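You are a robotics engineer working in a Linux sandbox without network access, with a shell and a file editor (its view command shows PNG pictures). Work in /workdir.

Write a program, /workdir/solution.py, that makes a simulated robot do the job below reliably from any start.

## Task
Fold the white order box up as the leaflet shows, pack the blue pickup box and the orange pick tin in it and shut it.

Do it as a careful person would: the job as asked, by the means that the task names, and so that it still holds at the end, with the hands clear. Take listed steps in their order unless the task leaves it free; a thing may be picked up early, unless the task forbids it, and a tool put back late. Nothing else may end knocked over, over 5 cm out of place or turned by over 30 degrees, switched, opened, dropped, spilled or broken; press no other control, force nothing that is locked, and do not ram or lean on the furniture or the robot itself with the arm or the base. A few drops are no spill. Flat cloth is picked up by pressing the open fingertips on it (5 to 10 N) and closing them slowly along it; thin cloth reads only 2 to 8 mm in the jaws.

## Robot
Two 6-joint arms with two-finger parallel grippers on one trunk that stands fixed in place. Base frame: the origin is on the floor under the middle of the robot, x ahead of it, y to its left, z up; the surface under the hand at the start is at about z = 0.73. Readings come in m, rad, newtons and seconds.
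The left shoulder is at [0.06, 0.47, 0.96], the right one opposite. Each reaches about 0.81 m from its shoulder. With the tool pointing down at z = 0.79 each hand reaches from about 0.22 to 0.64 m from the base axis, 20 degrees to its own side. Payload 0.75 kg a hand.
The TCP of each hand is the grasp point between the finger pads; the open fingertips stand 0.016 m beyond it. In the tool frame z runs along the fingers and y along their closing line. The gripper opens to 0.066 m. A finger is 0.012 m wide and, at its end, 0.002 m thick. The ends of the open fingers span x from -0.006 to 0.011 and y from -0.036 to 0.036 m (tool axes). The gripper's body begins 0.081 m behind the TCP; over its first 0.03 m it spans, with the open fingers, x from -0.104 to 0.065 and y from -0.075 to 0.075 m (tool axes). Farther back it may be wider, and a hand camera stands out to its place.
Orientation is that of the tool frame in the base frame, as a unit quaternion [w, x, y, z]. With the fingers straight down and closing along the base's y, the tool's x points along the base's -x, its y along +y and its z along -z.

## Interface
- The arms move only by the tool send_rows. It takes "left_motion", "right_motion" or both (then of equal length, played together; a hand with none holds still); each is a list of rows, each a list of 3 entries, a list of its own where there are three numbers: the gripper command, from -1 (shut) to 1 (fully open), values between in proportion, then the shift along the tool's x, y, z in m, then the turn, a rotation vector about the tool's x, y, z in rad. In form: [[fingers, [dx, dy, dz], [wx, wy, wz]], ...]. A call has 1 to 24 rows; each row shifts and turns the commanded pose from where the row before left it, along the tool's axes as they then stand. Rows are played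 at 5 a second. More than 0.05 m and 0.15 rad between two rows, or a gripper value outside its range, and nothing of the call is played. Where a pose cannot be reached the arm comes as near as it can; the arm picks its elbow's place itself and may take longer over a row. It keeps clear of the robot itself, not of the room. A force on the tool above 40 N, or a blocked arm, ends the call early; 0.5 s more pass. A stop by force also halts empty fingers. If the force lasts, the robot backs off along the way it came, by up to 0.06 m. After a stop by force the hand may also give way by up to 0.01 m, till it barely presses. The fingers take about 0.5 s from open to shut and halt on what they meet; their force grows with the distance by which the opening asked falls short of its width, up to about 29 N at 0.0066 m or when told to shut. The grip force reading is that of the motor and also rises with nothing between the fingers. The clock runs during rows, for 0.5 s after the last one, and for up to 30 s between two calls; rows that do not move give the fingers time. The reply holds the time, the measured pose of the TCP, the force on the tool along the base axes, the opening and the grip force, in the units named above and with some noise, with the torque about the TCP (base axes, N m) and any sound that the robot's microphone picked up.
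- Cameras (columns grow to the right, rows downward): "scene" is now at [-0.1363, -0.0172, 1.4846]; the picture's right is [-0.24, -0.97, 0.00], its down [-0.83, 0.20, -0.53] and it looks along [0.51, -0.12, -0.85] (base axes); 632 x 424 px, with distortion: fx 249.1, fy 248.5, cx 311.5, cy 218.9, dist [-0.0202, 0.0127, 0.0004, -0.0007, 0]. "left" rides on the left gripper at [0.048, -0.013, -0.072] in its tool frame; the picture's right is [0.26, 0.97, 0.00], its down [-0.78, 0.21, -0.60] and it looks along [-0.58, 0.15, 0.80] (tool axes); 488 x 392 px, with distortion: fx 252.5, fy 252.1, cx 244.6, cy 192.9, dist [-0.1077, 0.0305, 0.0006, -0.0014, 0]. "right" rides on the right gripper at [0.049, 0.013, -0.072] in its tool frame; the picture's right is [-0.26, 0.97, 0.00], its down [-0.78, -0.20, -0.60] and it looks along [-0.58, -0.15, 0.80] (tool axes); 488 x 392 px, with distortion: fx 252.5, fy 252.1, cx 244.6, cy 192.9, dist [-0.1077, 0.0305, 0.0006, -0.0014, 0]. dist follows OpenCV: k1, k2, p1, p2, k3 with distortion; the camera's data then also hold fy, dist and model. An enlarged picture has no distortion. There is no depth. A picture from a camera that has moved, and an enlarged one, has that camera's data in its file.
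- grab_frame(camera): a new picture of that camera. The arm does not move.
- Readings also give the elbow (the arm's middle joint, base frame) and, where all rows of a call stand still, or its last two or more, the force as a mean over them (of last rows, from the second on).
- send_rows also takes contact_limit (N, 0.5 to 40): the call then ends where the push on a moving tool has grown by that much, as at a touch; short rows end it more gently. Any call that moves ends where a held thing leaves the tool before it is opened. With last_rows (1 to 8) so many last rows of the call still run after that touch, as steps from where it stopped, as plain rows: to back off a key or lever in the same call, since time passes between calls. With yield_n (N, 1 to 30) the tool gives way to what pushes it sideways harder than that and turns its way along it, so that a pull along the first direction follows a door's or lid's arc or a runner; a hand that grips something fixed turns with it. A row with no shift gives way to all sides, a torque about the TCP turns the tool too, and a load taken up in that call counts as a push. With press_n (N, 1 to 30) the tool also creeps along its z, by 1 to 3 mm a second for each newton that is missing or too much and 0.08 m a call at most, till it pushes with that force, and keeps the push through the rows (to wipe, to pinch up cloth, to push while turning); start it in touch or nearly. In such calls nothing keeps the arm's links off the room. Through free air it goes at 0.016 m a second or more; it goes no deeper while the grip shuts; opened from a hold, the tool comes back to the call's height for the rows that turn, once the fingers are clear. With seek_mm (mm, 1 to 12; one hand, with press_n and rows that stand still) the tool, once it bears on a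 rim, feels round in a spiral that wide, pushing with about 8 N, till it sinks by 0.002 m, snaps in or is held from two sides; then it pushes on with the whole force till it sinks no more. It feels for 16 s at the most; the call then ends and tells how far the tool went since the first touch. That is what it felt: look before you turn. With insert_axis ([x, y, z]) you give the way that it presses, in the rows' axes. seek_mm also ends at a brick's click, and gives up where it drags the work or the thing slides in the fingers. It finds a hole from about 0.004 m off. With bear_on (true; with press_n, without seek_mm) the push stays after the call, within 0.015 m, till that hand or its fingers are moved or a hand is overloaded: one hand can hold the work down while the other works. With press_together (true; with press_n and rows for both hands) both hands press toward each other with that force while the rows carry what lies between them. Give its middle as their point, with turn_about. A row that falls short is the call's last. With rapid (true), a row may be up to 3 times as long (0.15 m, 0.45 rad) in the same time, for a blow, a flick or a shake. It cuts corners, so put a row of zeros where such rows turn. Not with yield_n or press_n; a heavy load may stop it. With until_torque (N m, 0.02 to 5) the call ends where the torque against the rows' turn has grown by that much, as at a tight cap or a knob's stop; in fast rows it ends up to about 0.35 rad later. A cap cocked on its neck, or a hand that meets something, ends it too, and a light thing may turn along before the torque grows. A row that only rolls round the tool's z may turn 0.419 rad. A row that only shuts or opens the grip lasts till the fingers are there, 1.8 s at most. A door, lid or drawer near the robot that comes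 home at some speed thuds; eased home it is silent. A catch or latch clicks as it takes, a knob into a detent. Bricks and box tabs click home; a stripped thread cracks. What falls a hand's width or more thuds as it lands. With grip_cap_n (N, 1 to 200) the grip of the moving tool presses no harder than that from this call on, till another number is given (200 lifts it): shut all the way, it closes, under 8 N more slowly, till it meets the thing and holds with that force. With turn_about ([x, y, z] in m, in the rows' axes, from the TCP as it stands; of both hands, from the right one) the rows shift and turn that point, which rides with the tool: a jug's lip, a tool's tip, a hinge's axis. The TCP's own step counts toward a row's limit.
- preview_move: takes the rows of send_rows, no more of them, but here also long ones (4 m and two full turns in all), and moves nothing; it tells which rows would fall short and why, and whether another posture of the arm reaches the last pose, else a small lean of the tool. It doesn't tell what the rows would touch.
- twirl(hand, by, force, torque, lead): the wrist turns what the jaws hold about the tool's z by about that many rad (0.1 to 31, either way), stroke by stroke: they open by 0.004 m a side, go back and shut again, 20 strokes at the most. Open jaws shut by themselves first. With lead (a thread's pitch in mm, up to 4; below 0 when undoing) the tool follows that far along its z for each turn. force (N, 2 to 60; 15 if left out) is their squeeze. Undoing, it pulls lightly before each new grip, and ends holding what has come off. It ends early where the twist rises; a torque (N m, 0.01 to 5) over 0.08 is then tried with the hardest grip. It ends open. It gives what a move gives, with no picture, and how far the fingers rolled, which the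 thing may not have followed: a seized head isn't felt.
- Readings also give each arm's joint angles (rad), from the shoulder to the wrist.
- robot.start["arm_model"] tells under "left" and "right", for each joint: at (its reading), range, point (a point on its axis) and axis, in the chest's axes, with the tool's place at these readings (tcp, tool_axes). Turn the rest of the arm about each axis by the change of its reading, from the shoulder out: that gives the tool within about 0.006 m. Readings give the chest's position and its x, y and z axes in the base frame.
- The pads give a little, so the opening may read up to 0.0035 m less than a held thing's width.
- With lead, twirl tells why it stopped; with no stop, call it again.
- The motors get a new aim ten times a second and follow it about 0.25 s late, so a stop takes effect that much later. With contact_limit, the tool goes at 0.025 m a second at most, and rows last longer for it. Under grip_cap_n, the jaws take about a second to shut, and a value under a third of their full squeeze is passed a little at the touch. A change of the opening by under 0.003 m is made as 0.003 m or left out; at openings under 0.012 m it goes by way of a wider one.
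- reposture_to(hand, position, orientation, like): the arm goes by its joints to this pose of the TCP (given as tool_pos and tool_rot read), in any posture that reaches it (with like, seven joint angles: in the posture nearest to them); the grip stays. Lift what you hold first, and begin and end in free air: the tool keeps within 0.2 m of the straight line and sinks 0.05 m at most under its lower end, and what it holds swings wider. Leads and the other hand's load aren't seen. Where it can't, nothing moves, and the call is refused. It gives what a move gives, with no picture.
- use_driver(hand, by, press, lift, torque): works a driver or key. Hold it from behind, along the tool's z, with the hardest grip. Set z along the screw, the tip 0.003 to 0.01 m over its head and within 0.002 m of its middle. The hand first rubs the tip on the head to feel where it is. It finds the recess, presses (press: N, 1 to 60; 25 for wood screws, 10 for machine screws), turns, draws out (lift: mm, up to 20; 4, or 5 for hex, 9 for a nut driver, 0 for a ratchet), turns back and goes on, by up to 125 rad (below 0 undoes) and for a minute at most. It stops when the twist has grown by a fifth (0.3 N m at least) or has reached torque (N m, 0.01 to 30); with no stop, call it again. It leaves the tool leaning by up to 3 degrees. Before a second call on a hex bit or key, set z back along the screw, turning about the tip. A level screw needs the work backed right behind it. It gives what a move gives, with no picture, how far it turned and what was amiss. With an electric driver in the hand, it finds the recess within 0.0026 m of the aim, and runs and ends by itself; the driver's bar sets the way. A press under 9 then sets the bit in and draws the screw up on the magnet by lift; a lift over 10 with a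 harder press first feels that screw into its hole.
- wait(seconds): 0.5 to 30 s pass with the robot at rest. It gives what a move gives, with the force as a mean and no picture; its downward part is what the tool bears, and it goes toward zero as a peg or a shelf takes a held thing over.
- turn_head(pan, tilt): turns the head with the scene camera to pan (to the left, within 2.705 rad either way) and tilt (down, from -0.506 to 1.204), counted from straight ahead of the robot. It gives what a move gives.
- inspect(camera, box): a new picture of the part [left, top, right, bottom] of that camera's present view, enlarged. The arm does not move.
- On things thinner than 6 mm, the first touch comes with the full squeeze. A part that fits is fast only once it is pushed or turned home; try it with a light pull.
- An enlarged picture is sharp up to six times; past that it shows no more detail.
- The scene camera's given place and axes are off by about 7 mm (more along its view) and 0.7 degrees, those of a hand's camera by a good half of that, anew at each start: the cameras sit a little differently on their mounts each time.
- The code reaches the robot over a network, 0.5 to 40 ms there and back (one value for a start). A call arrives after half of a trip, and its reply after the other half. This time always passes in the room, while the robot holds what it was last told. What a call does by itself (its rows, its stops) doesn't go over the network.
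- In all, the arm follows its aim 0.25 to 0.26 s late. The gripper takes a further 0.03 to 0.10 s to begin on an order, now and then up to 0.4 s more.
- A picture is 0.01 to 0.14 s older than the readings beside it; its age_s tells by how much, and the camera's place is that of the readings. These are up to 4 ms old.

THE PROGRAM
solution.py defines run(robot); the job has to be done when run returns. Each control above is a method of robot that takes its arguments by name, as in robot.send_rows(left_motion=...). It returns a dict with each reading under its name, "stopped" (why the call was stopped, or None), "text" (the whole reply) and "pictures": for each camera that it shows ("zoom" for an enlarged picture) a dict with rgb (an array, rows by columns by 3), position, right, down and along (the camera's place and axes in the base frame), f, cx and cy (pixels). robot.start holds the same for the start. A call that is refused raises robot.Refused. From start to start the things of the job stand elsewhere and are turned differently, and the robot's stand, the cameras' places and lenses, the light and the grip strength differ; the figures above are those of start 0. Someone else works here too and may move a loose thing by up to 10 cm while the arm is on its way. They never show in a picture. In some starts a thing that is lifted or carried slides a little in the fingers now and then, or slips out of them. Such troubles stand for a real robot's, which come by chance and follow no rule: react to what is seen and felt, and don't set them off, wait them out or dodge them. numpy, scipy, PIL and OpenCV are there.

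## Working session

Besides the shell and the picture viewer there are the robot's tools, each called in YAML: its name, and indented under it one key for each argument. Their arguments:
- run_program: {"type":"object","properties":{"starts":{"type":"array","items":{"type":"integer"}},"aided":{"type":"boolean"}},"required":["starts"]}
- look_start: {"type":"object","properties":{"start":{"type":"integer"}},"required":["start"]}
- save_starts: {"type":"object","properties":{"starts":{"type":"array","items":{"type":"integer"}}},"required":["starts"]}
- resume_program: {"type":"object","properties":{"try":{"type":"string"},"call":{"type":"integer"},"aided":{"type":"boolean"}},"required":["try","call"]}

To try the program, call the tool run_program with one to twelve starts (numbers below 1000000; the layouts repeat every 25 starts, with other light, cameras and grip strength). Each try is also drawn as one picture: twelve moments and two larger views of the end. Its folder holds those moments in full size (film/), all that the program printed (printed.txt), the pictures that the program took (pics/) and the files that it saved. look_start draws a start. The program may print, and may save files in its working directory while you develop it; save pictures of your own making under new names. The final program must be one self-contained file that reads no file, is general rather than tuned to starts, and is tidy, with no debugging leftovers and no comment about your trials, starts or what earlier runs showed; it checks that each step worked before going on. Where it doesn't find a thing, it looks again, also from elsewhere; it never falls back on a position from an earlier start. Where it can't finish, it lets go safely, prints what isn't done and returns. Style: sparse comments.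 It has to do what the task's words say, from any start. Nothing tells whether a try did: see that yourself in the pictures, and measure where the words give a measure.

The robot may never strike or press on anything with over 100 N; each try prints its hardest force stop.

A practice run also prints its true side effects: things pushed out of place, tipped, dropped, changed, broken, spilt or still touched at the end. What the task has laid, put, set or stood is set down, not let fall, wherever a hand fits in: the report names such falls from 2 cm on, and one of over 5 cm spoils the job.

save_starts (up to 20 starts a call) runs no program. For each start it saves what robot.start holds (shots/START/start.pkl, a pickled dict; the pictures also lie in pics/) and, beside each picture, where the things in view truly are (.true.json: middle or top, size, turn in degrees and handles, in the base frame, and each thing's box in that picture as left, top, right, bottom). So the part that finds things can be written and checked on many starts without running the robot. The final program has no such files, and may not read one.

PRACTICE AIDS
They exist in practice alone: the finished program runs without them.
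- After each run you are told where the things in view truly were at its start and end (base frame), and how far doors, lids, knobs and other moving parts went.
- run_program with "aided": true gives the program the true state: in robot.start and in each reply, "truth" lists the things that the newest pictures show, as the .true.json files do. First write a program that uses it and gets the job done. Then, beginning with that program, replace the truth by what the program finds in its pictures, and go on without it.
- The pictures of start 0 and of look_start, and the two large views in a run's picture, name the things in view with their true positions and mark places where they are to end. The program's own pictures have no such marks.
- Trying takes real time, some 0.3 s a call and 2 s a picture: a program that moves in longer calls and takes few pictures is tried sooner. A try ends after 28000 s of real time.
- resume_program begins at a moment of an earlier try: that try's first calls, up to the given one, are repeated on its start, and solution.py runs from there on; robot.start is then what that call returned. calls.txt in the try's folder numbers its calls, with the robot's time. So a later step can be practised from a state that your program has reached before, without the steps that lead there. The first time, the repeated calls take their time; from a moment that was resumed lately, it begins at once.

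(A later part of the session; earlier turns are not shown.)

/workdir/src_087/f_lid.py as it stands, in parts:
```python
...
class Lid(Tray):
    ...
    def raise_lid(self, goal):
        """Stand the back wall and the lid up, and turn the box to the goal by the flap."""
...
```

```bash
cd /workdir; cat src/a_arm.py; cat src/b_box.py
```

```text
"""Fold the order box, pack it and shut it.

Card springs back, so each crease is folded well past its final angle. The hand cameras calibrate the arms and the
scene camera on the flat blank; from then on a model of the box is fitted to the scene camera's pictures.
"""
import contextlib
import copy
import itertools
import re

import cv2
import numpy as np
from scipy.spatial.transform import Rotation as Rot

X, Y, Z = np.eye(3)
DEG, MM = np.pi / 180, 0.001
TABLE = 0.73
JAWS = 0.066
TIP = np.array([0.003, 0, 0.016])
UPPER, FORE, HAND, CRANK = 0.3058, 0.3, np.array([0.003, 0, 0.216]), 0.196
FLANGE = np.array([[0, 0, 1.0], [0, 1, 0], [-1, 0, 0]])
LOW = np.array([-3.05, -1.81, 0.04, -3.05, -1.83, -3.05])
HIGH = np.array([3.05, 1.22, 3.10, 3.05, 2.19, 3.05])
STIFFNESS = np.array([77, 210, 190, 38, 60, 15])
EFFORT = np.array([3, 3, 3, 0.8, 1.2, 0.3])
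# Corners of the hand's rail, camera, mount and wrist, from the fingertips.
HULL = np.array([[x, y, z] for xs, y0, zs in (((-25, 19), 75, (-97, -124)), ((45, 62), 22, (-86, -108)),
                                              ((-53, -107), 30, (-121, -156)), ((-38, 32), 35, (-216, -250)))
                 for x in xs for y in (-y0, y0) for z in zs]) * MM


class Failed(Exception):
    pass


def sin(degrees):
    return np.sin(degrees * DEG)


def cos(degrees):
    return np.cos(degrees * DEG)


def unit(v):
    return np.asarray(v, float) / np.linalg.norm(v)


def rotv(v):
    return cv2.Rodrigues(np.asarray(v, float))[0]


def logr(R):
    return Rot.from_matrix(R).as_rotvec()


def frame(z, y):
    z = unit(z)
    y = unit(y - np.dot(y, z) * z)
    return np.column_stack([np.cross(y, z), y, z])


class Pose:
    """Point between the fingertips, tool axes, jaw opening, and the push wanted at a point of the tool."""

    def __init__(self, p, R, w=JAWS, F=(0, 0, 0), at=(0, 0, 0)):
        self.p, self.R, self.w = np.array(p, float), R, w
        self.F, self.at = np.array(F, float), np.array(at, float)

    def but(self, **changes):
        return Pose(**{**vars(self), **changes})

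    def up(self, height):
        return self.but(p=self.p + height * Z, F=(0, 0, 0))

    def back(self, way):
        return self.but(p=self.p - way * self.R[:, 2], F=(0, 0, 0))

    def toward(self, other, t):
        def mix(a, b):
            return a + (b - a) * t
        return Pose(mix(self.p, other.p), self.R @ rotv(logr(self.R.T @ other.R) * t), mix(self.w, other.w),
                    mix(self.F, other.F), mix(self.at, other.at))


class Arm:
    def __init__(self, name, start):
        self.name = name
        self.side = 1 if name == 'left' else -1
        self.shoulder = np.array([0.06, 0.47 * self.side, 0.96])
        self.trim = np.array([0, -0.004, -0.001, 0.007, -0.002, -0.003])
        self.q, self.offset = np.zeros((2, 6))
        self.home = Pose([0.3, 0.1 + 0.38 * self.side, 0.94], frame([0, -self.side * sin(20), -cos(20)], self.side * X))
        self.read(start)
        self.settle(self.opening)

    def read(self, reply):
        R = Rot.from_quat(np.roll(reply[self.name + '_tool_rot'], -1)).as_matrix()
        q = self.ik(reply[self.name + '_tool_pos'] + R @ TIP, R)[0] + self.offset
        self.went, self.q = np.clip((q - self.q) / 0.006, -1, 1), q
        self.tip, self.R = self.fk(q)[:2]
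        self.opening, self.squeeze = reply[self.name + '_opening'], reply[self.name + '_grasp_force']

    def settle(self, w):
        """The commanded pose is the measured one."""
        self.aim, self.command = Pose(self.tip, self.R, w), self.tcp(self.q - self.offset)
        self.target = self.easy = self.q
        self.band, self.slack, self.run, self.load, self.bias = np.zeros((5, 6))

    def correct(self, change):
        """The joints truly stand so much farther than was thought."""
        self.offset, self.q, self.target = self.offset + change, self.q + change, self.target + change
        self.tip, self.R = self.fk(self.q)[:2]
        self.aim = Pose(*self.fk(self.target)[:2], self.aim.w)

    def chain(self, q):
        R, p, axes, points = np.eye(3), self.shoulder, [], []
        links = (0 * X, UPPER * (X * np.sin(CRANK) + Z * np.cos(CRANK)), 0 * X, FORE * X, 0 * X, FLANGE @ HAND)
        for axis, angle, link in zip((Z, Y, Y, X, Y, X), q - [0, 0, np.pi / 2, 0, 0, 0], links):
            axes.append(R @ axis)
            points.append(p)
            R = R @ rotv(axis * angle)
            p = p + R @ link
        return p, R @ FLANGE, np.array(axes), np.array(points)

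    def fk(self, q):
        p, R, axes, points = self.chain(q)
        return p, R, np.vstack([np.cross(axes, p - points).T, axes.T])

    def tcp(self, q):
        p, R = self.chain(q)[:2]
        return Pose(p - R @ TIP, R)

    def ik(self, p, R):
        d = p - R @ HAND - self.shoulder
        reach = np.linalg.norm(d)
        far = np.clip(reach, 0.05, UPPER + FORE - 1e-4)
        yaw, rise = np.arctan2(d[1], d[0]), np.arcsin(d[2] / reach)
        upper, fore = (np.arccos((a * a + far * far - b * b) / (2 * a * far)) for a, b in ((UPPER, FORE), (FORE, UPPER)))
        shoulder, slope = np.pi / 2 - rise - upper - CRANK, fore - rise
        M = (rotv(Z * yaw) @ rotv(Y * slope)).T @ R @ FLANGE.T
        return np.array([yaw, shoulder, slope + np.pi / 2 - shoulder, np.arctan2(M[1, 0], -M[2, 0]),
                         np.arccos(np.clip(M[0, 0], -1, 1)), np.arctan2(M[0, 1], M[0, 2])]), reach

    def room(self, poses):
        """How comfortably the arm gets through these poses: under 0 it doesn't, 1 is ample."""
        worst, before = 1.0, None
        for pose in poses:
            q, reach = self.ik(pose.p, pose.R)
            q, hull = q - self.offset, pose.p + HULL @ pose.R.T
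            plate = np.maximum(hull[:, 0] - 0.205, hull[:, 2] - 0.84).min()
            jump = before is not None and np.abs(q - before).max() > 2.5
            worst = min(worst, (0.592 - reach) / 0.05, (reach - 0.17) / 0.05, (np.minimum(q - LOW, HIGH - q).min() - 0.05) / 0.3,
                        (q[4] - 0.25) / 0.4, plate / 0.02, -1 if jump else 1)
            before = q
        return worst

    def row(self, pose):
        """One row to the pose, with what the soft joints need on top for their friction and for the push."""
        q, reach = self.ik(pose.p, pose.R)
        far = reach - 0.45
        band = np.array([4.2, 11 + 28 * far, 5.2, 1.5, 1.5, 2]) / 1000
        sag = np.array([0, -55 * far, 44 * far + 220 * far ** 2, 0, 0, 0]) / 1000
        load = self.fk(q)[2].T @ np.r_[pose.F, np.cross(pose.R @ pose.at, pose.F)] / STIFFNESS
        self.slack = np.clip(self.slack + (q - self.target + load - self.load) / 0.002, -1, 1)
        self.run = np.where(self.run * (q - self.target) < 0, 0, self.run) + q - self.target
        self.target, self.load, self.aim, self.band = q, load, pose, band
        self.easy = q + band * self.slack + load + self.bias
        was, goal = self.command, self.tcp(np.clip(self.easy + sag + self.trim - self.offset, LOW, HIGH))
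        shift, turn = was.R.T @ (goal.p - was.p), logr(was.R.T @ goal.R)
        share = 1 / max(1, np.linalg.norm(shift) / 0.049, np.linalg.norm(turn) / 0.148)
        self.command = was.toward(goal, share)
        return [float(np.clip(2 * pose.w / JAWS - 1, -1, 1)), (shift * share).tolist(), (turn * share).tolist()]

    def push(self):
        """The force that the tool puts on the work, from how far the joints are held back; smooth joints count most."""
        J = self.fk(self.q)[2]
        J = J[:3] + np.cross(J[3:].T, self.R @ self.aim.at).T
        doubt = STIFFNESS * (0.004 + self.band * (1 - np.abs(self.went)))
        return np.linalg.lstsq(J.T / doubt[:, None], STIFFNESS * (self.easy - self.q - self.band * self.went) / doubt, rcond=None)[0]

    def learn(self):
        moved = np.abs(self.run) > 0.012
        change = 0.6 * (moved | (np.arange(6) > 2)) * np.clip(self.target - self.q, -0.015, 0.015)
        self.trim, self.easy = self.trim + change, self.easy - change
        self.target = self.q

    def lean_in(self, gain=0.6, effort=EFFORT):
        """Push harder where the work holds the hand back."""
        self.bias = np.clip(self.bias + gain * (self.target - self.q), -effort / STIFFNESS, effort / STIFFNESS)

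    def route(self, goal, height):
        """Over to the goal by the joints, with the fingertips at least this high."""
        ends = [e.up(max(0, height - e.p[2])) for e in (self.aim, goal)]
        qs = [self.ik(e.p, e.R)[0] for e in ends]
        count = int(max(np.abs(qs[1] - qs[0]).max() / 0.12, np.linalg.norm(ends[1].p - ends[0].p) / 0.036)) + 1
        way = []
        for t in np.linspace(0, 1, count + 1):
            pose = Pose(*self.fk(qs[0] + (qs[1] - qs[0]) * t)[:2], ends[0].toward(ends[1], t).w)
            way.append(pose.up(max(0, height - pose.p[2])))
        return way + [goal]

    def parked(self):
        return np.linalg.norm(self.home.p - self.aim.p) < 0.003 and self.aim.w == JAWS

    def finger(self, p, least=0, out=None):
        """Shut fingers set on a point, leaning toward their shoulder as far as the reach asks."""
        out = unit((p - self.shoulder) * [1, 1, 0]) if out is None else out
        for lean in range(least, 60, 2):
            z = out * sin(lean) - Z * cos(lean)
            if np.linalg.norm(p - HAND[2] * z - self.shoulder) < 0.565:
                break
        return Pose(p + Z * 0.005 * sin(lean), frame(z, np.cross(Z, out)), 0.0)


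class Motion:
    def __init__(self, robot):
        self.robot, self.clicks = robot, 0
        self.left, self.right = self.arms = [Arm(name, robot.start) for name in ('left', 'right')]

    def take(self, reply):
        for arm in self.arms:
            arm.read(reply)
        self.clicks += sum(line.count('click') for line in reply['text'].splitlines() if 'heard' in line)
        return reply

    def play(self, poses, anyway=False, **options):
        before = [dict(vars(arm)) for arm in self.arms]
        call = {arm.name + '_motion': [arm.row(pose) for pose in way] for arm, way in poses.items()}
        text = self.robot.preview_move(**call)['text']
        if 'would fall short' in text and not anyway:
            for arm, state in zip(self.arms, before):
                vars(arm).update(state)
            raise Failed(text)
        return self.take(self.robot.send_rows(**call, **options))['stopped']

    def move(self, ways, step=0.035, turn=0.125, free=False, **options):
        """Take the hands through their poses; free says that they end in the open, where their lag can be learnt."""
        rows = {}
        for arm, way in ways.items():
            rows[arm], a = [], arm.aim
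            for b in way:
                count = int(np.ceil(max(np.linalg.norm(b.p - a.p) / step, np.linalg.norm(logr(a.R.T @ b.R)) / turn,
                                        np.linalg.norm(b.F - a.F) / 4, 1) - 1e-6))
                rows[arm] += [a.toward(b, (i + 1) / count) for i in range(count)]
                a = b
        while any(rows.values()):
            count = min(24, max(map(len, rows.values())))
            poses = {arm: (way + [way[-1] if way else arm.aim] * count)[:count] for arm, way in rows.items()}
            stop = self.play(poses, **options)
            if stop:
                count = min(count, int(re.search(r'row (\d+)', stop + ' row 1').group(1)))
                aims = {arm: poses[arm][count - 1] if arm in poses else arm.aim for arm in self.arms}
                for arm in self.arms:
                    arm.settle(aims[arm].w)
                if 'left the tool' not in stop:
                    raise Failed(stop)
                self.say('(left the tool)')  #D
                rows = {arm: [aims[arm]] + rows.get(arm, [])[count:] for arm in self.arms}
            else:
                rows = {arm: way[count:] for arm, way in rows.items()}
        if free:
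            for arm in ways:
                arm.learn()

    def go(self, arm, *way, **options):
        self.move({arm: way}, **options)

    def creep(self, ways):
        """Take the hands through their poses one by one, making up for what the joints give under the load."""
        for poses in zip(*ways.values()):
            self.move({arm: [pose] for arm, pose in zip(ways, poses)})
            for arm in ways:
                arm.lean_in(0.8, 1.7 * EFFORT)

    def relax(self):
        for arm in self.arms:
            arm.bias = np.zeros(6)

    def travel(self, arm, goal, height=TABLE + 0.085):
        self.go(arm, *arm.route(goal, height), goal, free=True)

    def grip(self, arm, pose, cap=200):
        """Shut the jaws, wait till they rest, and tell their opening."""
        for _ in range(6):
            was = arm.opening
            self.go(arm, *[pose.but(w=0)] * 4, grip_cap_n=cap)
            if was - arm.opening < 0.0005 and arm.squeeze > 4:
                break
        return arm.opening

    def release(self, arm, pose, w):
        for _ in range(3):
            self.go(arm, *[pose.but(w=w)] * 2, grip_cap_n=200)
            if arm.opening > w - 0.004:
                return
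        raise Failed(f'the {arm.name} jaws did not open')

    def park(self, *arms):
        """Take hands aside, out of the scene camera's way, with their cameras toward the box."""
        self.move({arm: arm.route(arm.home, max(TABLE + 0.1, arm.aim.p[2])) for arm in arms or self.arms if not arm.parked()}, free=True)


def mirrored(half):
    return half + [(-u, v) for u, v in half[::-1]]


# name: the panel it hangs on, a point of its crease, the way out from that, its outline (mm, on the flat blank)
PANELS = {
    'floor': (None, (0, 0), (0, 1), mirrored([(91.5, -98.3), (91.5, 94.9)])),
    'front wall': ('floor', (0, -98.3), (0, -1), mirrored([(91.5, -148.3), (91.5, -98.3)])),
    'wall top': ('front wall', (0, -148.3), (0, -1), mirrored([(90, -155.2), (90, -148.3)])),
    'inner wall': ('wall top', (0, -155.2), (0, -1), mirrored([(33, -202), (34, -205), (67, -205), (68, -202), (86, -202), (88.5, -155.2)])),
    'back wall': ('floor', (0, 94.9), (0, 1), mirrored([(91.5, 94.9), (91.5, 144.8)])),
    'lid': ('back wall', (0, 144.8), (0, 1), mirrored([(87.5, 144.8), (87.5, 328)])),
    'lid flap': ('lid', (0, 328), (0, 1), mirrored([(83, 328), (71, 370)]))}
for side, s in (('left', -1), ('right', 1)):
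    for name, parent, crease, out, outline in (
            ('side', 'floor', (91.5, 0), (1, 0), [(91.5, -95), (141.8, -95), (141.8, 91.4), (91.5, 91.4)]),
            ('front ear', side + ' side', (0, -95), (0, -1), [(94, -153.5), (129.5, -153.5), (139.5, -133.5), (139.5, -95), (94, -95)]),
            ('back ear', side + ' side', (0, 91.4), (0, 1), [(94, 91.4), (139.5, 91.4), (139.5, 129), (129.5, 149), (94, 149)]),
            ('lid wing', 'lid', (87.3, 0), (1, 0), [(87.3, 151), (98, 154.5), (108, 163), (118, 178), (128.5, 197), (128.5, 305.5), (87.3, 321.5)])):
        PANELS[f'{side} {name}'] = parent, (s * crease[0], crease[1]), (s * out[0], out[1]), [(s * u, v) for u, v in outline[::s]]
NAMES = list(PANELS)
HALF = 1.5


def fold(angles):
    """Where each panel lies in the box's frame: a turn and a shift (mm) for its points on the flat blank."""
    places = {None: (np.eye(3), HALF * Z)}
    for name, (parent, crease, out, _) in PANELS.items():
        (R, t), Q, o = places[parent], rotv(np.array([out[1], -out[0], 0]) * angles.get(name, 0) * DEG), np.array([*crease, 0])
        places[name] = R @ Q, t + R @ (o - Q @ o)
    return [np.array([places[name][k] for name in NAMES]) for k in (0, 1)]


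def outline_points(step=3.5):
    """Points along the panels' outlines: the panel, the place, the way along, and whether it is a cut edge."""
    rows = []
    for i, name in enumerate(NAMES):
        corners = np.array(PANELS[name][3], float)
        for a, b in zip(corners, np.roll(corners, -1, 0)):
            count = int(np.linalg.norm(b - a) / step)
            rows += [(i, *(a + (b - a) * (k + 0.5) / count), 0, *unit(b - a), 0) for k in range(count)]
    rows = np.array(rows)
    outlines = [np.float32(panel[3]) for panel in PANELS.values()]
    cut = [all(cv2.pointPolygonTest(outline, (u + dv, v - du), False) < 0 for outline in outlines) for _, u, v, _, du, dv, _ in rows]
    return rows[:, 0].astype(int), rows[:, 1:4], rows[:, 4:], np.array(cut)


OWNER, POINTS, ALONG, CUT = outline_points()


class Box:
    """Where the box's floor lies, and how far each crease is folded (degrees)."""

    def __init__(self, c, yaw, angles=None):
        self.c, self.yaw, self.B = np.array([c[0], c[1], TABLE]), yaw, rotv(Z * yaw)
        self.angles = {**dict.fromkeys(NAMES, 0.0), **(angles or {})}

    def at(self, u, v, z=0.0):
        return self.c + self.B @ np.array([u, v, z]) * MM

    def but(self, angles):
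        return Box(self.c, self.yaw, {**self.angles, **angles})

    def bent(self, back, lid):
        return self.but({'back wall': back, 'lid': lid})

    def lid(self, u, s, n=0.0):
        """A point by the lid, and the lid's axes: across it, along it from its crease, and off its inner face."""
        back = self.angles['back wall']
        L = self.B @ rotv(X * (back + self.angles['lid']) * DEG)
        return self.at(0, 94.9 + 50 * cos(back), HALF + 50 * sin(back)) + L @ [u, s, n] * MM, L

    def stages(self, goal, count):
        return [Box(self.c + (goal.c - self.c) * t, self.yaw + (goal.yaw - self.yaw) * t, self.angles) for t in np.linspace(0, 1, count)]

    def place(self, owner, points, folded=None):
        """Where points of the flat blank now lie; owner tells their panels."""
        R, t = folded or fold(self.angles)
        return self.c + (np.einsum('nij,nj->ni', R[owner], points) + t[owner]) @ self.B.T * MM
```

```bash
cd /workdir; cat src/f_lid.py; cat dev/fault.py
```

```text
# The back wall's and the lid's angles while the box is held by its flat flap.
HUNG = 51, 52


class Lid(Tray):
    """Steps 6 to 8 of the leaflet."""

    def on_flap(self, box, flap, w=0.0, r=12):
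        """Jaws on the faces of the lid's flap, leaning toward the left arm."""
        way = np.array([0, cos(flap), sin(flap)])
        p, L = box.lid(*([0, 183.2, 0] + r * way))
        return Pose(p, L @ frame(sin(25) * X - cos(25) * way, np.cross(way, X)), w)

    def on_front(self, box, tilt=0, w=0.0):
        """Jaws on the faces of the front wall, with the tray tipped on that wall's foot."""
        Q, foot = rotv(box.B @ X * tilt * DEG), box.at(0, -100)
        return Pose(foot + Q @ (box.at(-40, -95, 24) - foot), Q @ frame(box.B @ [sin(25), 0, -cos(25)], box.B @ Y), w)

    def take_card(self, arm, pose, what):
        self.go(arm, *[pose.but(w=w) for w in (JAWS, 0.04, 0.02)], step=0.02, grip_cap_n=200)
        if not 0.001 < self.grip(arm, pose) < 0.005:
            raise Failed(f'the {what} was not gripped')

    def look_lid(self, *more):
        return self.look({name: self.box.angles[name] for name in ('back wall', 'lid', *more)})

    def above(self, pose):
        """The height at which open jaws pass over the box."""
        return np.vstack(corners(self.box))[:, 2].max() + 0.015 + JAWS / 2 * abs(pose.R[2, 1])

    def take_flap(self):
        """Grip the flap; the hand's pitch is kept where the wrist is at ease, and flap and lid give way to it."""
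        back, lid, flap = (self.box.angles[name] for name in ('back wall', 'lid', 'lid flap'))
        pitch = np.clip(back + lid + flap, 104, 140)
        wide = self.on_flap(self.box, pitch - back - lid, JAWS)
        self.travel(self.left, wide.back(0.05), self.above(wide))
        self.take_card(self.left, wide, 'flap')
        self.box = self.box.bent(*HUNG) if flap < 20 else self.box
        self.box = self.box.but({'lid flap': pitch - self.box.angles['back wall'] - self.box.angles['lid']})
        self.go(self.left, self.on_flap(self.box, self.box.angles['lid flap']), step=0.015)

    def carry(self, goal, r=12):
        """Swing the box round by its flap, and let go of it."""
        arm, flap = self.left, self.box.angles['lid flap']
        self.go(arm, *[self.on_flap(b, flap, r=r) for b in self.box.stages(goal, 16)], free=True)
        self.box = Box(goal.c, goal.yaw, self.box.angles).bent(42, 47)
        self.release(arm, arm.aim, 0.05)
        clear = arm.aim.back(0.05)
        self.go(arm, clear, clear.up(max(0, self.above(clear) - clear.p[2])))

    def take_wall(self, arm, hold, thick):
        self.travel(arm, hold.but(w=0.04).up(0.05))
        self.go(arm, hold.but(w=0.04), free=True, step=0.015)
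        self.go(arm, hold.but(w=0.03), hold.but(w=0.015), grip_cap_n=200)
        if not 0.4 * thick < self.grip(arm, hold) < thick + 0.004:
            raise Failed('a wall was not gripped')

    def drag(self, goal):
        """Slide the box by a wall; a long way round, or where no wall is in reach, it goes by its flap."""
        def track(spot, hand):
            return [Pose(b.at(*spot), b.B @ hand, 0.0) for b in self.box.stages(goal, 8)]
        front = self.box.yaw > -45 * DEG
        if front:
            grips = [(self.right, track((u, -95, 25), frame([sin(lean), 0, -cos(lean)], Y))) for u, lean in ((-15, 5), (-40, 25))]
        else:
            grips = [(arm, track((-91.5 * arm.side, 0, 26), frame(-Z, X))) for arm in self.arms]
        arm, way = max(grips, key=lambda grip: min(grip[0].room(grip[1]), 0.05 if grip[0] is self.left else 1))
        if self.box.angles['lid'] > 30 and (abs(goal.yaw - self.box.yaw) > 30 * DEG or arm.room(way) < -0.1):
            self.take_flap()
            return self.carry(goal)
        self.take_wall(arm, way[0], 0.009 if front else 0.003)
        self.go(arm, *way, way[-1], free=True)
        self.release(arm, arm.aim, 0.03)
        self.go(arm, arm.aim.up(0.05))
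        self.box = Box(goal.c, goal.yaw, self.box.angles)

    def raise_lid(self, goal):
        """Stand the back wall and the lid up, and turn the box to the goal by the flap."""
        box, arm, other = self.box, self.left, self.right
        names = 'back wall', 'lid', 'lid flap'  #D

        def at(back, lid, flap=0, r=12):
            return self.on_flap(box.bent(back, lid), flap, r=r)
        hold, flat = self.on_front(box), box.lid(0, 195)[0][2] < TABLE + 0.06
        back, lid = (13, 7) if flat else (box.angles['back wall'], box.angles['lid'])
        take = (at(10, 0).but(p=box.at(0, 327, 84)) if flat else at(back, lid)).but(w=JAWS)
        self.travel(arm, take.back(0.06), max(TABLE + 0.09, take.back(0.06).p[2]))
        self.take_wall(other, hold, 0.009)
        if flat:
            # Tipping the tray lifts the flap to the other hand.
            self.go(other, *[self.on_front(box, t) for t in (3, 6, 10, 14, 14)])
        self.take_card(arm, take.but(p=take.p + (other.tip - other.aim.p) @ box.B @ Y * box.B @ Y), 'flap')
        self.say('gripped', *names)  #D
        self.move({arm: [arm.aim.toward(at(back, lid), t) for t in (0.25, 0.5, 0.75, 1, 1)], other: [self.on_front(box, t) for t in (10 * flat, 6 * flat, 3 * flat, 0, -2)]})
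        box = Box(box.at(0, (other.tip - other.aim.p) @ box.B @ Y / MM), box.yaw, box.angles)
        self.go(arm, *[at(b, c, 0, 14 + b / 12) for b, c in np.linspace((back, lid), (92, 18), 11)[1:]], at(92, 25, 0, 21))
        self.say('A', *names)  #D
        down = -box.bent(42, 90).lid(0, 0)[1] @ Y
        self.go(arm, *[at(92 - 50 * t, 25 + 65 * t, -20 * t, 21 - 16 * t).but(F=6 * t * down) for t in np.linspace(0.15, 1, 7)])
        for push in (8, 10, 12, 15):
            if arm.tip[2] > arm.aim.p[2] + 0.004:
                self.go(arm, *[arm.aim.but(F=push * down)] * 2)
        self.say('B', *names, round((arm.tip - arm.aim.p)[2] / MM), round(np.linalg.norm(arm.aim.F)))  #D
        self.go(arm, at(46, 68, 0, 5), at(*HUNG, 0, 5), free=True)
        self.go(other, hold)
        self.release(other, hold, 0.03)
        self.go(other, hold.but(w=0.03).up(0.04), other.finger(box.at(0, -200, 80), 26).but(w=0.03))
        self.park(other)
        self.box = box.bent(*HUNG)
        self.carry(goal, 5)

    def on_wing(self, box, s, angle, w=0.0):
        """Jaws on the faces of a wing, from its upper end."""
        way = np.array([s * cos(angle), 0, sin(angle)])
        p, L = box.lid(*([87.3 * s, 140, 0] + 17 * way))
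        return Pose(p, L @ frame(-cos(62) * way - sin(62) * Y, np.cross(way, Y)), w)

    def round_wing(self, box, s, u, n, w):
        """Jaws across the lid's edge: their middle so far out from the wing's crease and off the lid."""
        p, L = box.lid((87.3 + u) * s, 125, n)
        wedge = sin(2) * (box.angles[SIDE[s] + ' lid wing'] > 40)
        return Pose(p, L @ frame([-s * cos(20), -sin(20), wedge], s * Z), w * MM)

    def wrap(self, box, s):
        """While the other hand holds the lid, slide the jaws over its edge and pinch the wing flat."""
        arm, other = self.hands(-s)
        rest, hold, ahead = box.angles[SIDE[s] + ' lid wing'], other.aim, 0
        self.travel(arm, self.round_wing(box, s, 65, 6, 34).up(0.04))
        for _ in range(2):
            if rest < 40:
                self.go(arm, self.round_wing(box, s, 60, 0, 60), free=True)
                self.go(arm, *[self.round_wing(box, s, -30, 0, w) for w in (60, 30)], step=0.02)
            else:
                # Wider jaws would take the wing by its edge, and it would prop them open.
                self.go(arm, self.round_wing(box, s, 55, 6 + ahead, 34), free=True)
                touch = 1.5 + 23 * cos(rest) / sin(rest)
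                depths = np.r_[touch + np.r_[16, 8, 3:-19:-3], np.linspace(touch - 22, -30, 4)]
                steps = [(u, np.interp(u - touch, (-13, 0), (10, 6 + ahead)), np.interp(u, (-20, 0), (32, 34))) for u in depths]
                way = [self.round_wing(box, s, *step) for step in steps + [(-30, 8, 25), (-30, 5, 16), (-30, 3, 9)]]
                self.creep({arm: way, other: [hold] * len(way)})
            self.say('in', *[np.round(box.B.T @ (a.tip - a.aim.p) / MM)[:2].astype(int).tolist() for a in (arm, other)])  #D
            opening = self.grip(arm, self.round_wing(box, s, -30, 1, 0))
            self.relax()
            self.move({arm: [arm.aim], other: [hold]})
            self.say('pinched', SIDE[s] + ' lid wing')  #D
            if 0.001 < opening < 0.012:
                return
            if opening > 0.001:
                self.unwrap(box, s)
            else:
                self.go(arm, self.round_wing(box, s, 55, 1, 0))
            ahead = -6 if opening > 0.001 else 7
        raise Failed('a wing was not pinched flat')

    def unwrap(self, box, s):
        self.go(self.hands(-s)[0], *[self.round_wing(box, s, *at) for at in ((-30, 7, 20), (-28, 14, 42), *[(-26, 22, 64)] * 3, (58, 22, 64))])

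    @contextlib.contextmanager
    def held(self, box, s):
        """The lid is held by this side's wing meanwhile."""
        self.wrap(box, s)
        try:
            yield
        finally:
            self.relax()
            self.unwrap(box, s)

    def fold_wing(self, s):
        """Roll a wing in by its faces and pinch it flat, while the other hand holds the lid's far edge."""
        box, arm, name = self.box, self.hands(-s)[0], SIDE[s] + ' lid wing'
        names = 'back wall', 'lid', name  #D
        wide = self.on_wing(box, s, box.angles[name], JAWS)
        self.travel(arm, wide.back(0.055), wide.back(0.07).p[2])
        self.take_card(arm, wide, 'wing')
        box = box.bent(box.angles['back wall'], 98 - box.angles['back wall'])
        self.go(arm, self.on_wing(box, s, box.angles[name]))
        self.say('taken', *names)  #D
        with self.held(box, -s):
            self.go(arm, *[self.on_wing(box, s, t) for t in np.linspace(box.angles[name], 142, 12)], self.on_wing(box, s, 142))
            self.say('rolled', *names)  #D
            self.go(arm, *[self.on_wing(box, s, t) for t in np.linspace(130, 70, 6)])
            self.release(arm, arm.aim, 0.03)
            above = arm.aim.back(0.045)
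            self.go(arm, above, above.but(R=self.on_wing(box, s, 10).R))
            box = box.but({name: 68})
            self.wrap(box, s)
            self.unwrap(box, s)

    def fold_flap(self):
        """Fold the flap in while the other hand holds the lid by a wing."""
        arm, other = self.left, self.right
        self.take_flap()
        start, box = self.box.angles['lid flap'], self.box.bent(41, 50)
        with self.held(self.box, 1):
            for way in (np.linspace(start + 15, start + 25, 3), np.r_[np.linspace(start + 33, 116, 9), 116], np.linspace(105, 52, 5)):
                self.move({arm: [self.on_flap(box, t) for t in way], other: [self.round_wing(box, 1, -30, 1, 0)]})
                self.say('folded', 'back wall', 'lid', 'lid flap')  #D
        self.park(other)
        self.box = box.but({'lid flap': 52})

    def shut(self):
        """One hand brings the lid down and backs the box; the other tucks the flap in."""
        box, left, right = self.box, self.left, self.right
        stop = right.finger(box.at(0, -104, 28), 50, box.B @ Y)
        names = 'back wall', 'lid', 'left lid wing', 'right lid wing', 'lid flap'  #D

        def behind(v, push=0):
            across = box.B @ [0, -sin(48), cos(48)]
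            return Pose(box.at(0, v, 32) + across * JAWS / 2, frame(box.B @ [0, -cos(48), -sin(48)], -across), JAWS, -push * box.B @ Y, Y * JAWS / 2)

        def tuck(gape, s, tilt, push=0, press=0):
            """One fingertip on the lid, so far from its crease; the other hangs over the flap."""
            p, L = box.bent(88, 92 - gape).lid(0, s, -HALF)
            across = L @ [0, cos(tilt), sin(tilt)]
            return Pose(p + across * JAWS / 2, frame(L @ [0, -sin(tilt), cos(tilt)], across), JAWS, -push * L @ Y - press * Z)
        self.move({left: left.route(behind(260), TABLE + 0.09), right: right.route(stop.back(0.015), TABLE + 0.09)}, free=True)
        self.go(right, stop, step=0.008)
        self.against(left, [behind(v, 0 if v > 190 else 4) for v in (220, 195, 180, 165, 150, 135, 120, 110, 102, 97, 97)], right, stop)
        self.say('lowered', *names)  #D
        if (left.tip - left.aim.p - right.tip + right.aim.p) @ box.B @ Y > 0.009:
            self.move({left: [behind(230)], right: [stop]})
            raise Failed('a wing caught on a side wall')
        over = tuck(32, 155, 32)
        self.go(right, stop.back(0.05), tuck(32, 240, 38).up(0.02), tuck(32, 200, 34).up(0.04), over.up(0.04), over.up(0.018), free=True)
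        self.go(right, over, tuck(22, 155, 22), step=0.012)
        for way in ([(21, 140, 20, 1), (20, 132, 18, 4), (19, 124, 17, 7)], [(18, 118, 16, 8), (17, 117, 16, 8)],
                    [(gape, 117, 16, 8, 2) for gape in (14, 12, 10)],
                    [(10, 121, 16, 3, 2), (10, 127, 16, 0, 2), (10, 134, 16, -1.5, 2), (10, 140, 16, -1.5, 2)], [(9, 140, 8, -1, 2), (7, 140, 0, 0, 3)]):
            self.move({right: [tuck(*step) for step in way], left: [behind(97 + 4 * (step[3] < 1), max(step[3], 0)) for step in way]})
            self.say('tuck', way[-1][0], *names)  #D
        self.go(left, behind(150).up(0.06))
        self.go(right, tuck(3, 140, -4, 0, 4), tuck(0, 140, -7, 0, 6), *[tuck(0, 140, -7, 0, 16)] * 2)
        self.go(right, tuck(0, 140, -7), tuck(0, 140, -7).up(0.08))



CENTRES = {0: [0.43, 0.108], 1: [0.33, 0.038], 2: [0.447, 0.052], 3: [0.342, 0.038], 4: [0.418, 0.097], 5: [0.374, 0.094], 6: [0.338, 0.091], 7: [0.397, 0.139], 8: [0.321, 0.137], 9: [0.464, 0.083], 10: [0.447, 0.113], 11: [0.395, 0.106], 12: [0.404, 0.08], 13: [0.442, 0.041], 14: [0.416, 0.069], 15: [0.453, 0.127], 16: [0.442, 0.045], 17: [0.387, 0.028], 18: [0.374, 0.107], 19: [0.341, 0.061], 20: [0.379, 0.021], 21: [0.407, 0.057], 22: [0.467, 0.078], 23: [0.407, 0.106], 24: [0.432, 0.08]}
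PLANS = {6: ['blue-200', 'tin-45', 'carry1'], 7: ['blue-110', 'carry2'], 10: ['blue-45', 'tin-110'], 13: ['across-blue', 'tin-200', 'lid'], 17: ['along-blue', 'across-tin', 'carry1'],
         1: ['blue-150', 'tin-90', 'flap'], 22: ['blue-80', 'along-tin', 'wing'], 5: ['tin-125', 'lid'], 11: ['blue-125', 'tip'], 15: ['tin-70', 'carry2'], 9: ['blue-95', 'wing'], 19: ['tin-100', 'flap', 'tip']}

import builtins
DEBUG = open('debug.txt', 'w')
def print(*a, **k):
    builtins.print(*a, **{**k, 'file': DEBUG, 'flush': True})
    if str(a[0]).startswith(('Step', 'Not', 'FAULT')): builtins.print(str(' '.join(map(str, a)))[:90])
Aided = Job
class Job(Aided):
    def __init__(s, robot):
        super().__init__(robot); c = s.T.c[:2]
        s.plan = list(PLANS.get(min(CENTRES, key=lambda n: np.linalg.norm(c - CENTRES[n])), [])); s.on = None; s.item = None; s.rows = 0
    def attempt(s, step, *more):
        def wrapped(*m):
            try: step(*m)
            finally: s.on = None; s.rows = 0
        return super().attempt(wrapped, *more)
    def pack(s, item, place):
        s.item = 'blue' if item is GOODS[0] else 'tin'; return super().pack(item, place)
    def spotted(s, item, *places):
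        super().spotted(item, *places)
        for f, d in (('across-', (0, 0.022)), ('along-', (0.03 if s.item == 'blue' else 0.02, 0))):
            if len(places) > 1 and f + s.item in s.plan:
                s.plan.remove(f + s.item); print('FAULT', f + s.item); places[1][:3] += rotv(Z * places[1][3]) @ [*d, 0]
    def fire(s, arm, p, stack):
        if p.w > 0 or 'grip' in stack or 'travel' in stack: return
        for f in s.plan:
            if f[:4] in ('blue', 'tin-'):
                if 'pack' in stack and f.startswith(s.item) and p.p[2] > TABLE + 0.045 and (p.p - s.box.c) @ s.box.B @ Y / MM > -int(f.split('-')[1]): return f
            elif f.startswith('carry') and 'carry' in stack and ('raise_lid' in stack) == (f == 'carry1') and arm is s.left:
                s.rows += 1
                if s.rows > 5: return f
            elif f == 'lid' and 'raise_lid' in stack and 'carry' not in stack and arm is s.left and p.p[2] > TABLE + 0.19: return f
            elif f == 'tip' and 'tip_tray' in stack and arm is s.left and 'pinch' not in stack and p.p[2] > TABLE + 0.04: return f
            elif f == 'flap' and stack[-2:] == ['fold_flap', 'move'] and arm is s.left:
                s.rows += 1
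                if s.rows > 6: return f
            elif f == 'wing' and stack[-3:] == ['fold_wing', 'go', 'move']:
                s.rows += 1
                if s.rows > 9: return f
    def play(s, poses, anyway=False, **options):
        stack = [x.name for x in traceback.extract_stack()][:-1]; poses = {a: list(w) for a, w in poses.items()}
        for arm, way in poses.items():
            for i, p in enumerate(way):
                if s.on is None and not s.mock:
                    f = s.fire(arm, p, stack)
                    if f: s.plan.remove(f); s.on = [arm, f, 0]; print('FAULT', f, s.robot.calls)
                if s.on and s.on[0] is arm and s.on[2] >= 0:
                    if p.w > 0: s.on[2] = -1; continue
                    s.on[2] += 1; k = s.on[2]
                    if s.on[1][:4] in ('blue', 'tin-'): way[i] = p.but(w=JAWS if k < 4 else 0)
                    else: way[i] = p.back(min(0.012 * k, 0.036)).but(w=0.015 if k < 5 else 0)
        return super().play(poses, anyway, **options)
```

```bash
cd /workdir
cat v/g3.py; for s in 67 90 56; do echo == $s; grep -n -A30 "FAULT.*\(blue\|tin\)" runs/088_start$s/debug.txt | cut -c1-170 | head -42; done
```

```text
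exec(open('dev/u1.py').read())
run=sys.argv[1]
L=pickle.load(open(f'runs/{run}/log.pkl','rb')); G=[unplain(e) for e in L if e[0]=='goods']
for i,(_,(views,name,place),truth,fresh,T) in enumerate(G): print(i,name,len(views),None if place is None else place.round(3),[v.size for v in views])
ims=[]
for i in map(int,sys.argv[2:]):
    _,(views,name,place),truth,fresh,T=G[i]
    row=[]
    for v in (views[0],views[-1]):
        im=v.rgb.copy(); im[v.hidden>0]//=2
        row.append(cv2.resize(im,(int(im.shape[1]*400/im.shape[0]),400)))
    ims.append(np.hstack(row))
if ims: cv2.imwrite('v/m.png',np.vstack(ims)[...,::-1])
== 67
29:[799] blue [0.22 1.  ] 2 3 -3 0 | -0 2 -0 0 | FAULT along-blue
30-held over put 
31-[821] blue [0.3 1. ] 2 2 -4 0 | 
32-[824] 379 30 -9 BW32 L48;
33-[838] oran [0.41 1.  ] 2 -0 -6 0 | 
34-[843] 378 30 -9 BW32 L48;
35:[850] oran [0.25 1.  ] 2 -0 -6 0 | 0 1 -1 1 | FAULT across-tin
36-Step broken off: the fingers came down on the orange pick tin
37-  at 856 ['wrapped:1676', 'pack:1680', 'pack:1376']
38-
39-[880] oran [0.4 1. ] 2 1 -3 -1 | 
40-[885] 378 30 -9 BW32 L48;
41-[892] oran [0.19 1.  ] 2 1 -3 -1 | 0 2 0 0 | held over put 
42-[912] oran [0.3 1. ] 0 2 1 -1 | 
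43-[915] 379 30 -9 BW32 L48; lowered BW90 L59 LLW103 RLW103 LF56 w66/0; tuck 19 BW86 L76 LLW103 RLW103 LF103 w66/66; tuck 17 BW86 L77 LLW103 RLW103 LF114 w66/66; tuck 10 
44-[952] 378 25 -10 BW86 L90 LF77 !LF90-13; lowered BW88 L87 LLW102 RLW102 LF91 w66/0; tuck 19 BW88 L88 LLW102 RLW102 LF91 w66/66; tuck 17 BW88 L88 LLW102 RLW102 LF91 w66
45-[989] 380 -15 -10 BW86 L90 LF83 !LF90-7; lowered BW89 L86 LLW102 RLW102 LF92 w66/0; tuck 19 BW88 L87 LLW102 RLW102 LF91 w66/66; tuck 17 BW88 L87 LLW102 RLW102 LF91 w66
46-[1026] 377 -46 -11 BW86 L90 LF81 !LF90-9; lowered BW90 L85 LLW102 RLW102 LF94 w66/0; tuck 19 BW88 L87 LLW102 RLW102 LF91 w66/66; tuck 17 BW88 L87 LLW102 RLW102 LF91 w6
47-[1063] 374 -81 -10 BW86 L90 LF72 !LF90-18;  at 1063 ['close:1505']
48-Not done: shutting (the lid stands open)
== 90
36:[919] oran [0.25 1.  ] 1 1 -0 0 | 2 1 -3 -1 | held FAULT tin-70 929
37-Step broken off: the orange pick tin slipped from the fingers
38-  at 931 ['wrapped:1676', 'pack:1680', 'pack:1384']
39-
40-[969] oran [0.4  0.84] 288 -322 4 39 | 
41-[974] 376 42 -5 BW36 L46;Step broken off: the orange pick tin is not where it was seen
42-  at 987 ['wrapped:1676', 'pack:1680', 'pack:1369']
43-
44-[1023] oran [0.64 0.75] 309 -318 7 -54 | 
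45-[1028] 376 42 -5 BW36 L46;Step broken off: the orange pick tin is not where it was seen
46-  at 1041 ['wrapped:1676', 'pack:1680', 'pack:1369']
47-
48-[1079] oran [0.51 0.78] 284 -321 4 37 | 
49-[1084] 376 42 -5 BW36 L46;Step broken off: the orange pick tin is not where it was seen
50-  at 1097 ['wrapped:1676', 'pack:1680', 'pack:1369']
51-
52-[1135] oran [0.54 0.78] 287 -321 5 37 | 
53-[1140] 376 42 -5 BW36 L46;Step broken off: the orange pick tin is not where it was seen
54-  at 1153 ['wrapped:1676', 'pack:1680', 'pack:1369']
55-
56-[1191] oran [0.34 0.78] 285 -322 3 37 | 
57-[1196] 376 42 -5 BW36 L46;  at 1196 ['fill:1493']
58-Not done: packing, shutting (the orange pick tin is not in its place)
== 56
33:[865] blue [0.49 1.  ] 3 1 -1 1 | 1 2 -2 -0 | held FAULT blue-200 873
34-Step broken off: the blue pickup box slipped from the fingers
35-  at 877 ['wrapped:1676', 'pack:1680', 'pack:1384']
36-
37-[891] blue [0.2 1. ] 1 2 -3 -1 | 
38-[894] 379 44 -9 BW36 L51;
39-[901] blue [0.25 1.  ] 1 2 -3 -1 | 2 2 2 1 | held over put 
40-[923] blue [0.24 1.  ] -0 2 -1 0 | 
41-[926] 380 47 -9 BW36 L50;
42-[928] oran [0.4 1. ] 1 2 -1 0 | 
43-[931] 380 47 -9 BW36 L50;
44:[938] oran [0.21 1.  ] 1 2 -1 0 | -1 2 1 1 | held FAULT tin-45 946
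45-Step broken off: the orange pick tin slipped from the fingers
46-  at 950 ['wrapped:1676', 'pack:1680', 'pack:1384']
47-
48-[964] oran [0.48 1.  ] -1 2 2 -1 | 
49-[967] 380 47 -9 BW36 L50;
50-[974] oran [0.39 1.  ] -1 2 2 -1 | -1 1 2 -3 | Step broken off: the fingers came down on the orange pick tin
51-  at 980 ['wrapped:1676', 'pack:1680', 'pack:1376']
52-
53-[992] oran [0.5 1. ] 0 2 1 -1 | 
54-[995] 382 51 -8 BW36 L50;
55-[1002] oran [0.26 1.  ] 0 2 1 -1 | -0 2 1 -2 | Step broken off: stopped in row 3 (right hand): the force on the tool passed its limit at 40 N (the readings are from af
56-  at 1006 ['wrapped:1676', 'pack:1680', 'pack:1373', 'go:266', 'move:256']
57-
58-[1019] oran [0.45 1.  ] 2 2 -1 -1 | 
59-[1022] 405 94 -8 BW36 L50;
60-[1031] oran [0.24 1.  ] 2 2 -1 -1 | -1 1 1 0 | Step broken off: the fingers came down on the orange pick tin
61-  at 1037 ['wrapped:1676', 'pack:1680', 'pack:1376']
62-
63-[1051] oran [0.39 1.  ] 3 2 -3 -1 | 
64-[1054] 403 87 -8 BW36 L50;
65-[1079] 375 43 -5 BW36 L49; lowered BW90 L62 LLW103 RLW103 LF51 w66/0; tuck 19 BW86 L75 LLW103 RLW103 LF101 w66/66; tuck 17 BW86 L76 LLW103 RLW103 LF112 w66/66; tuck 10
66-[1116] 375 24 -6 BW86 L96 LF82;
```

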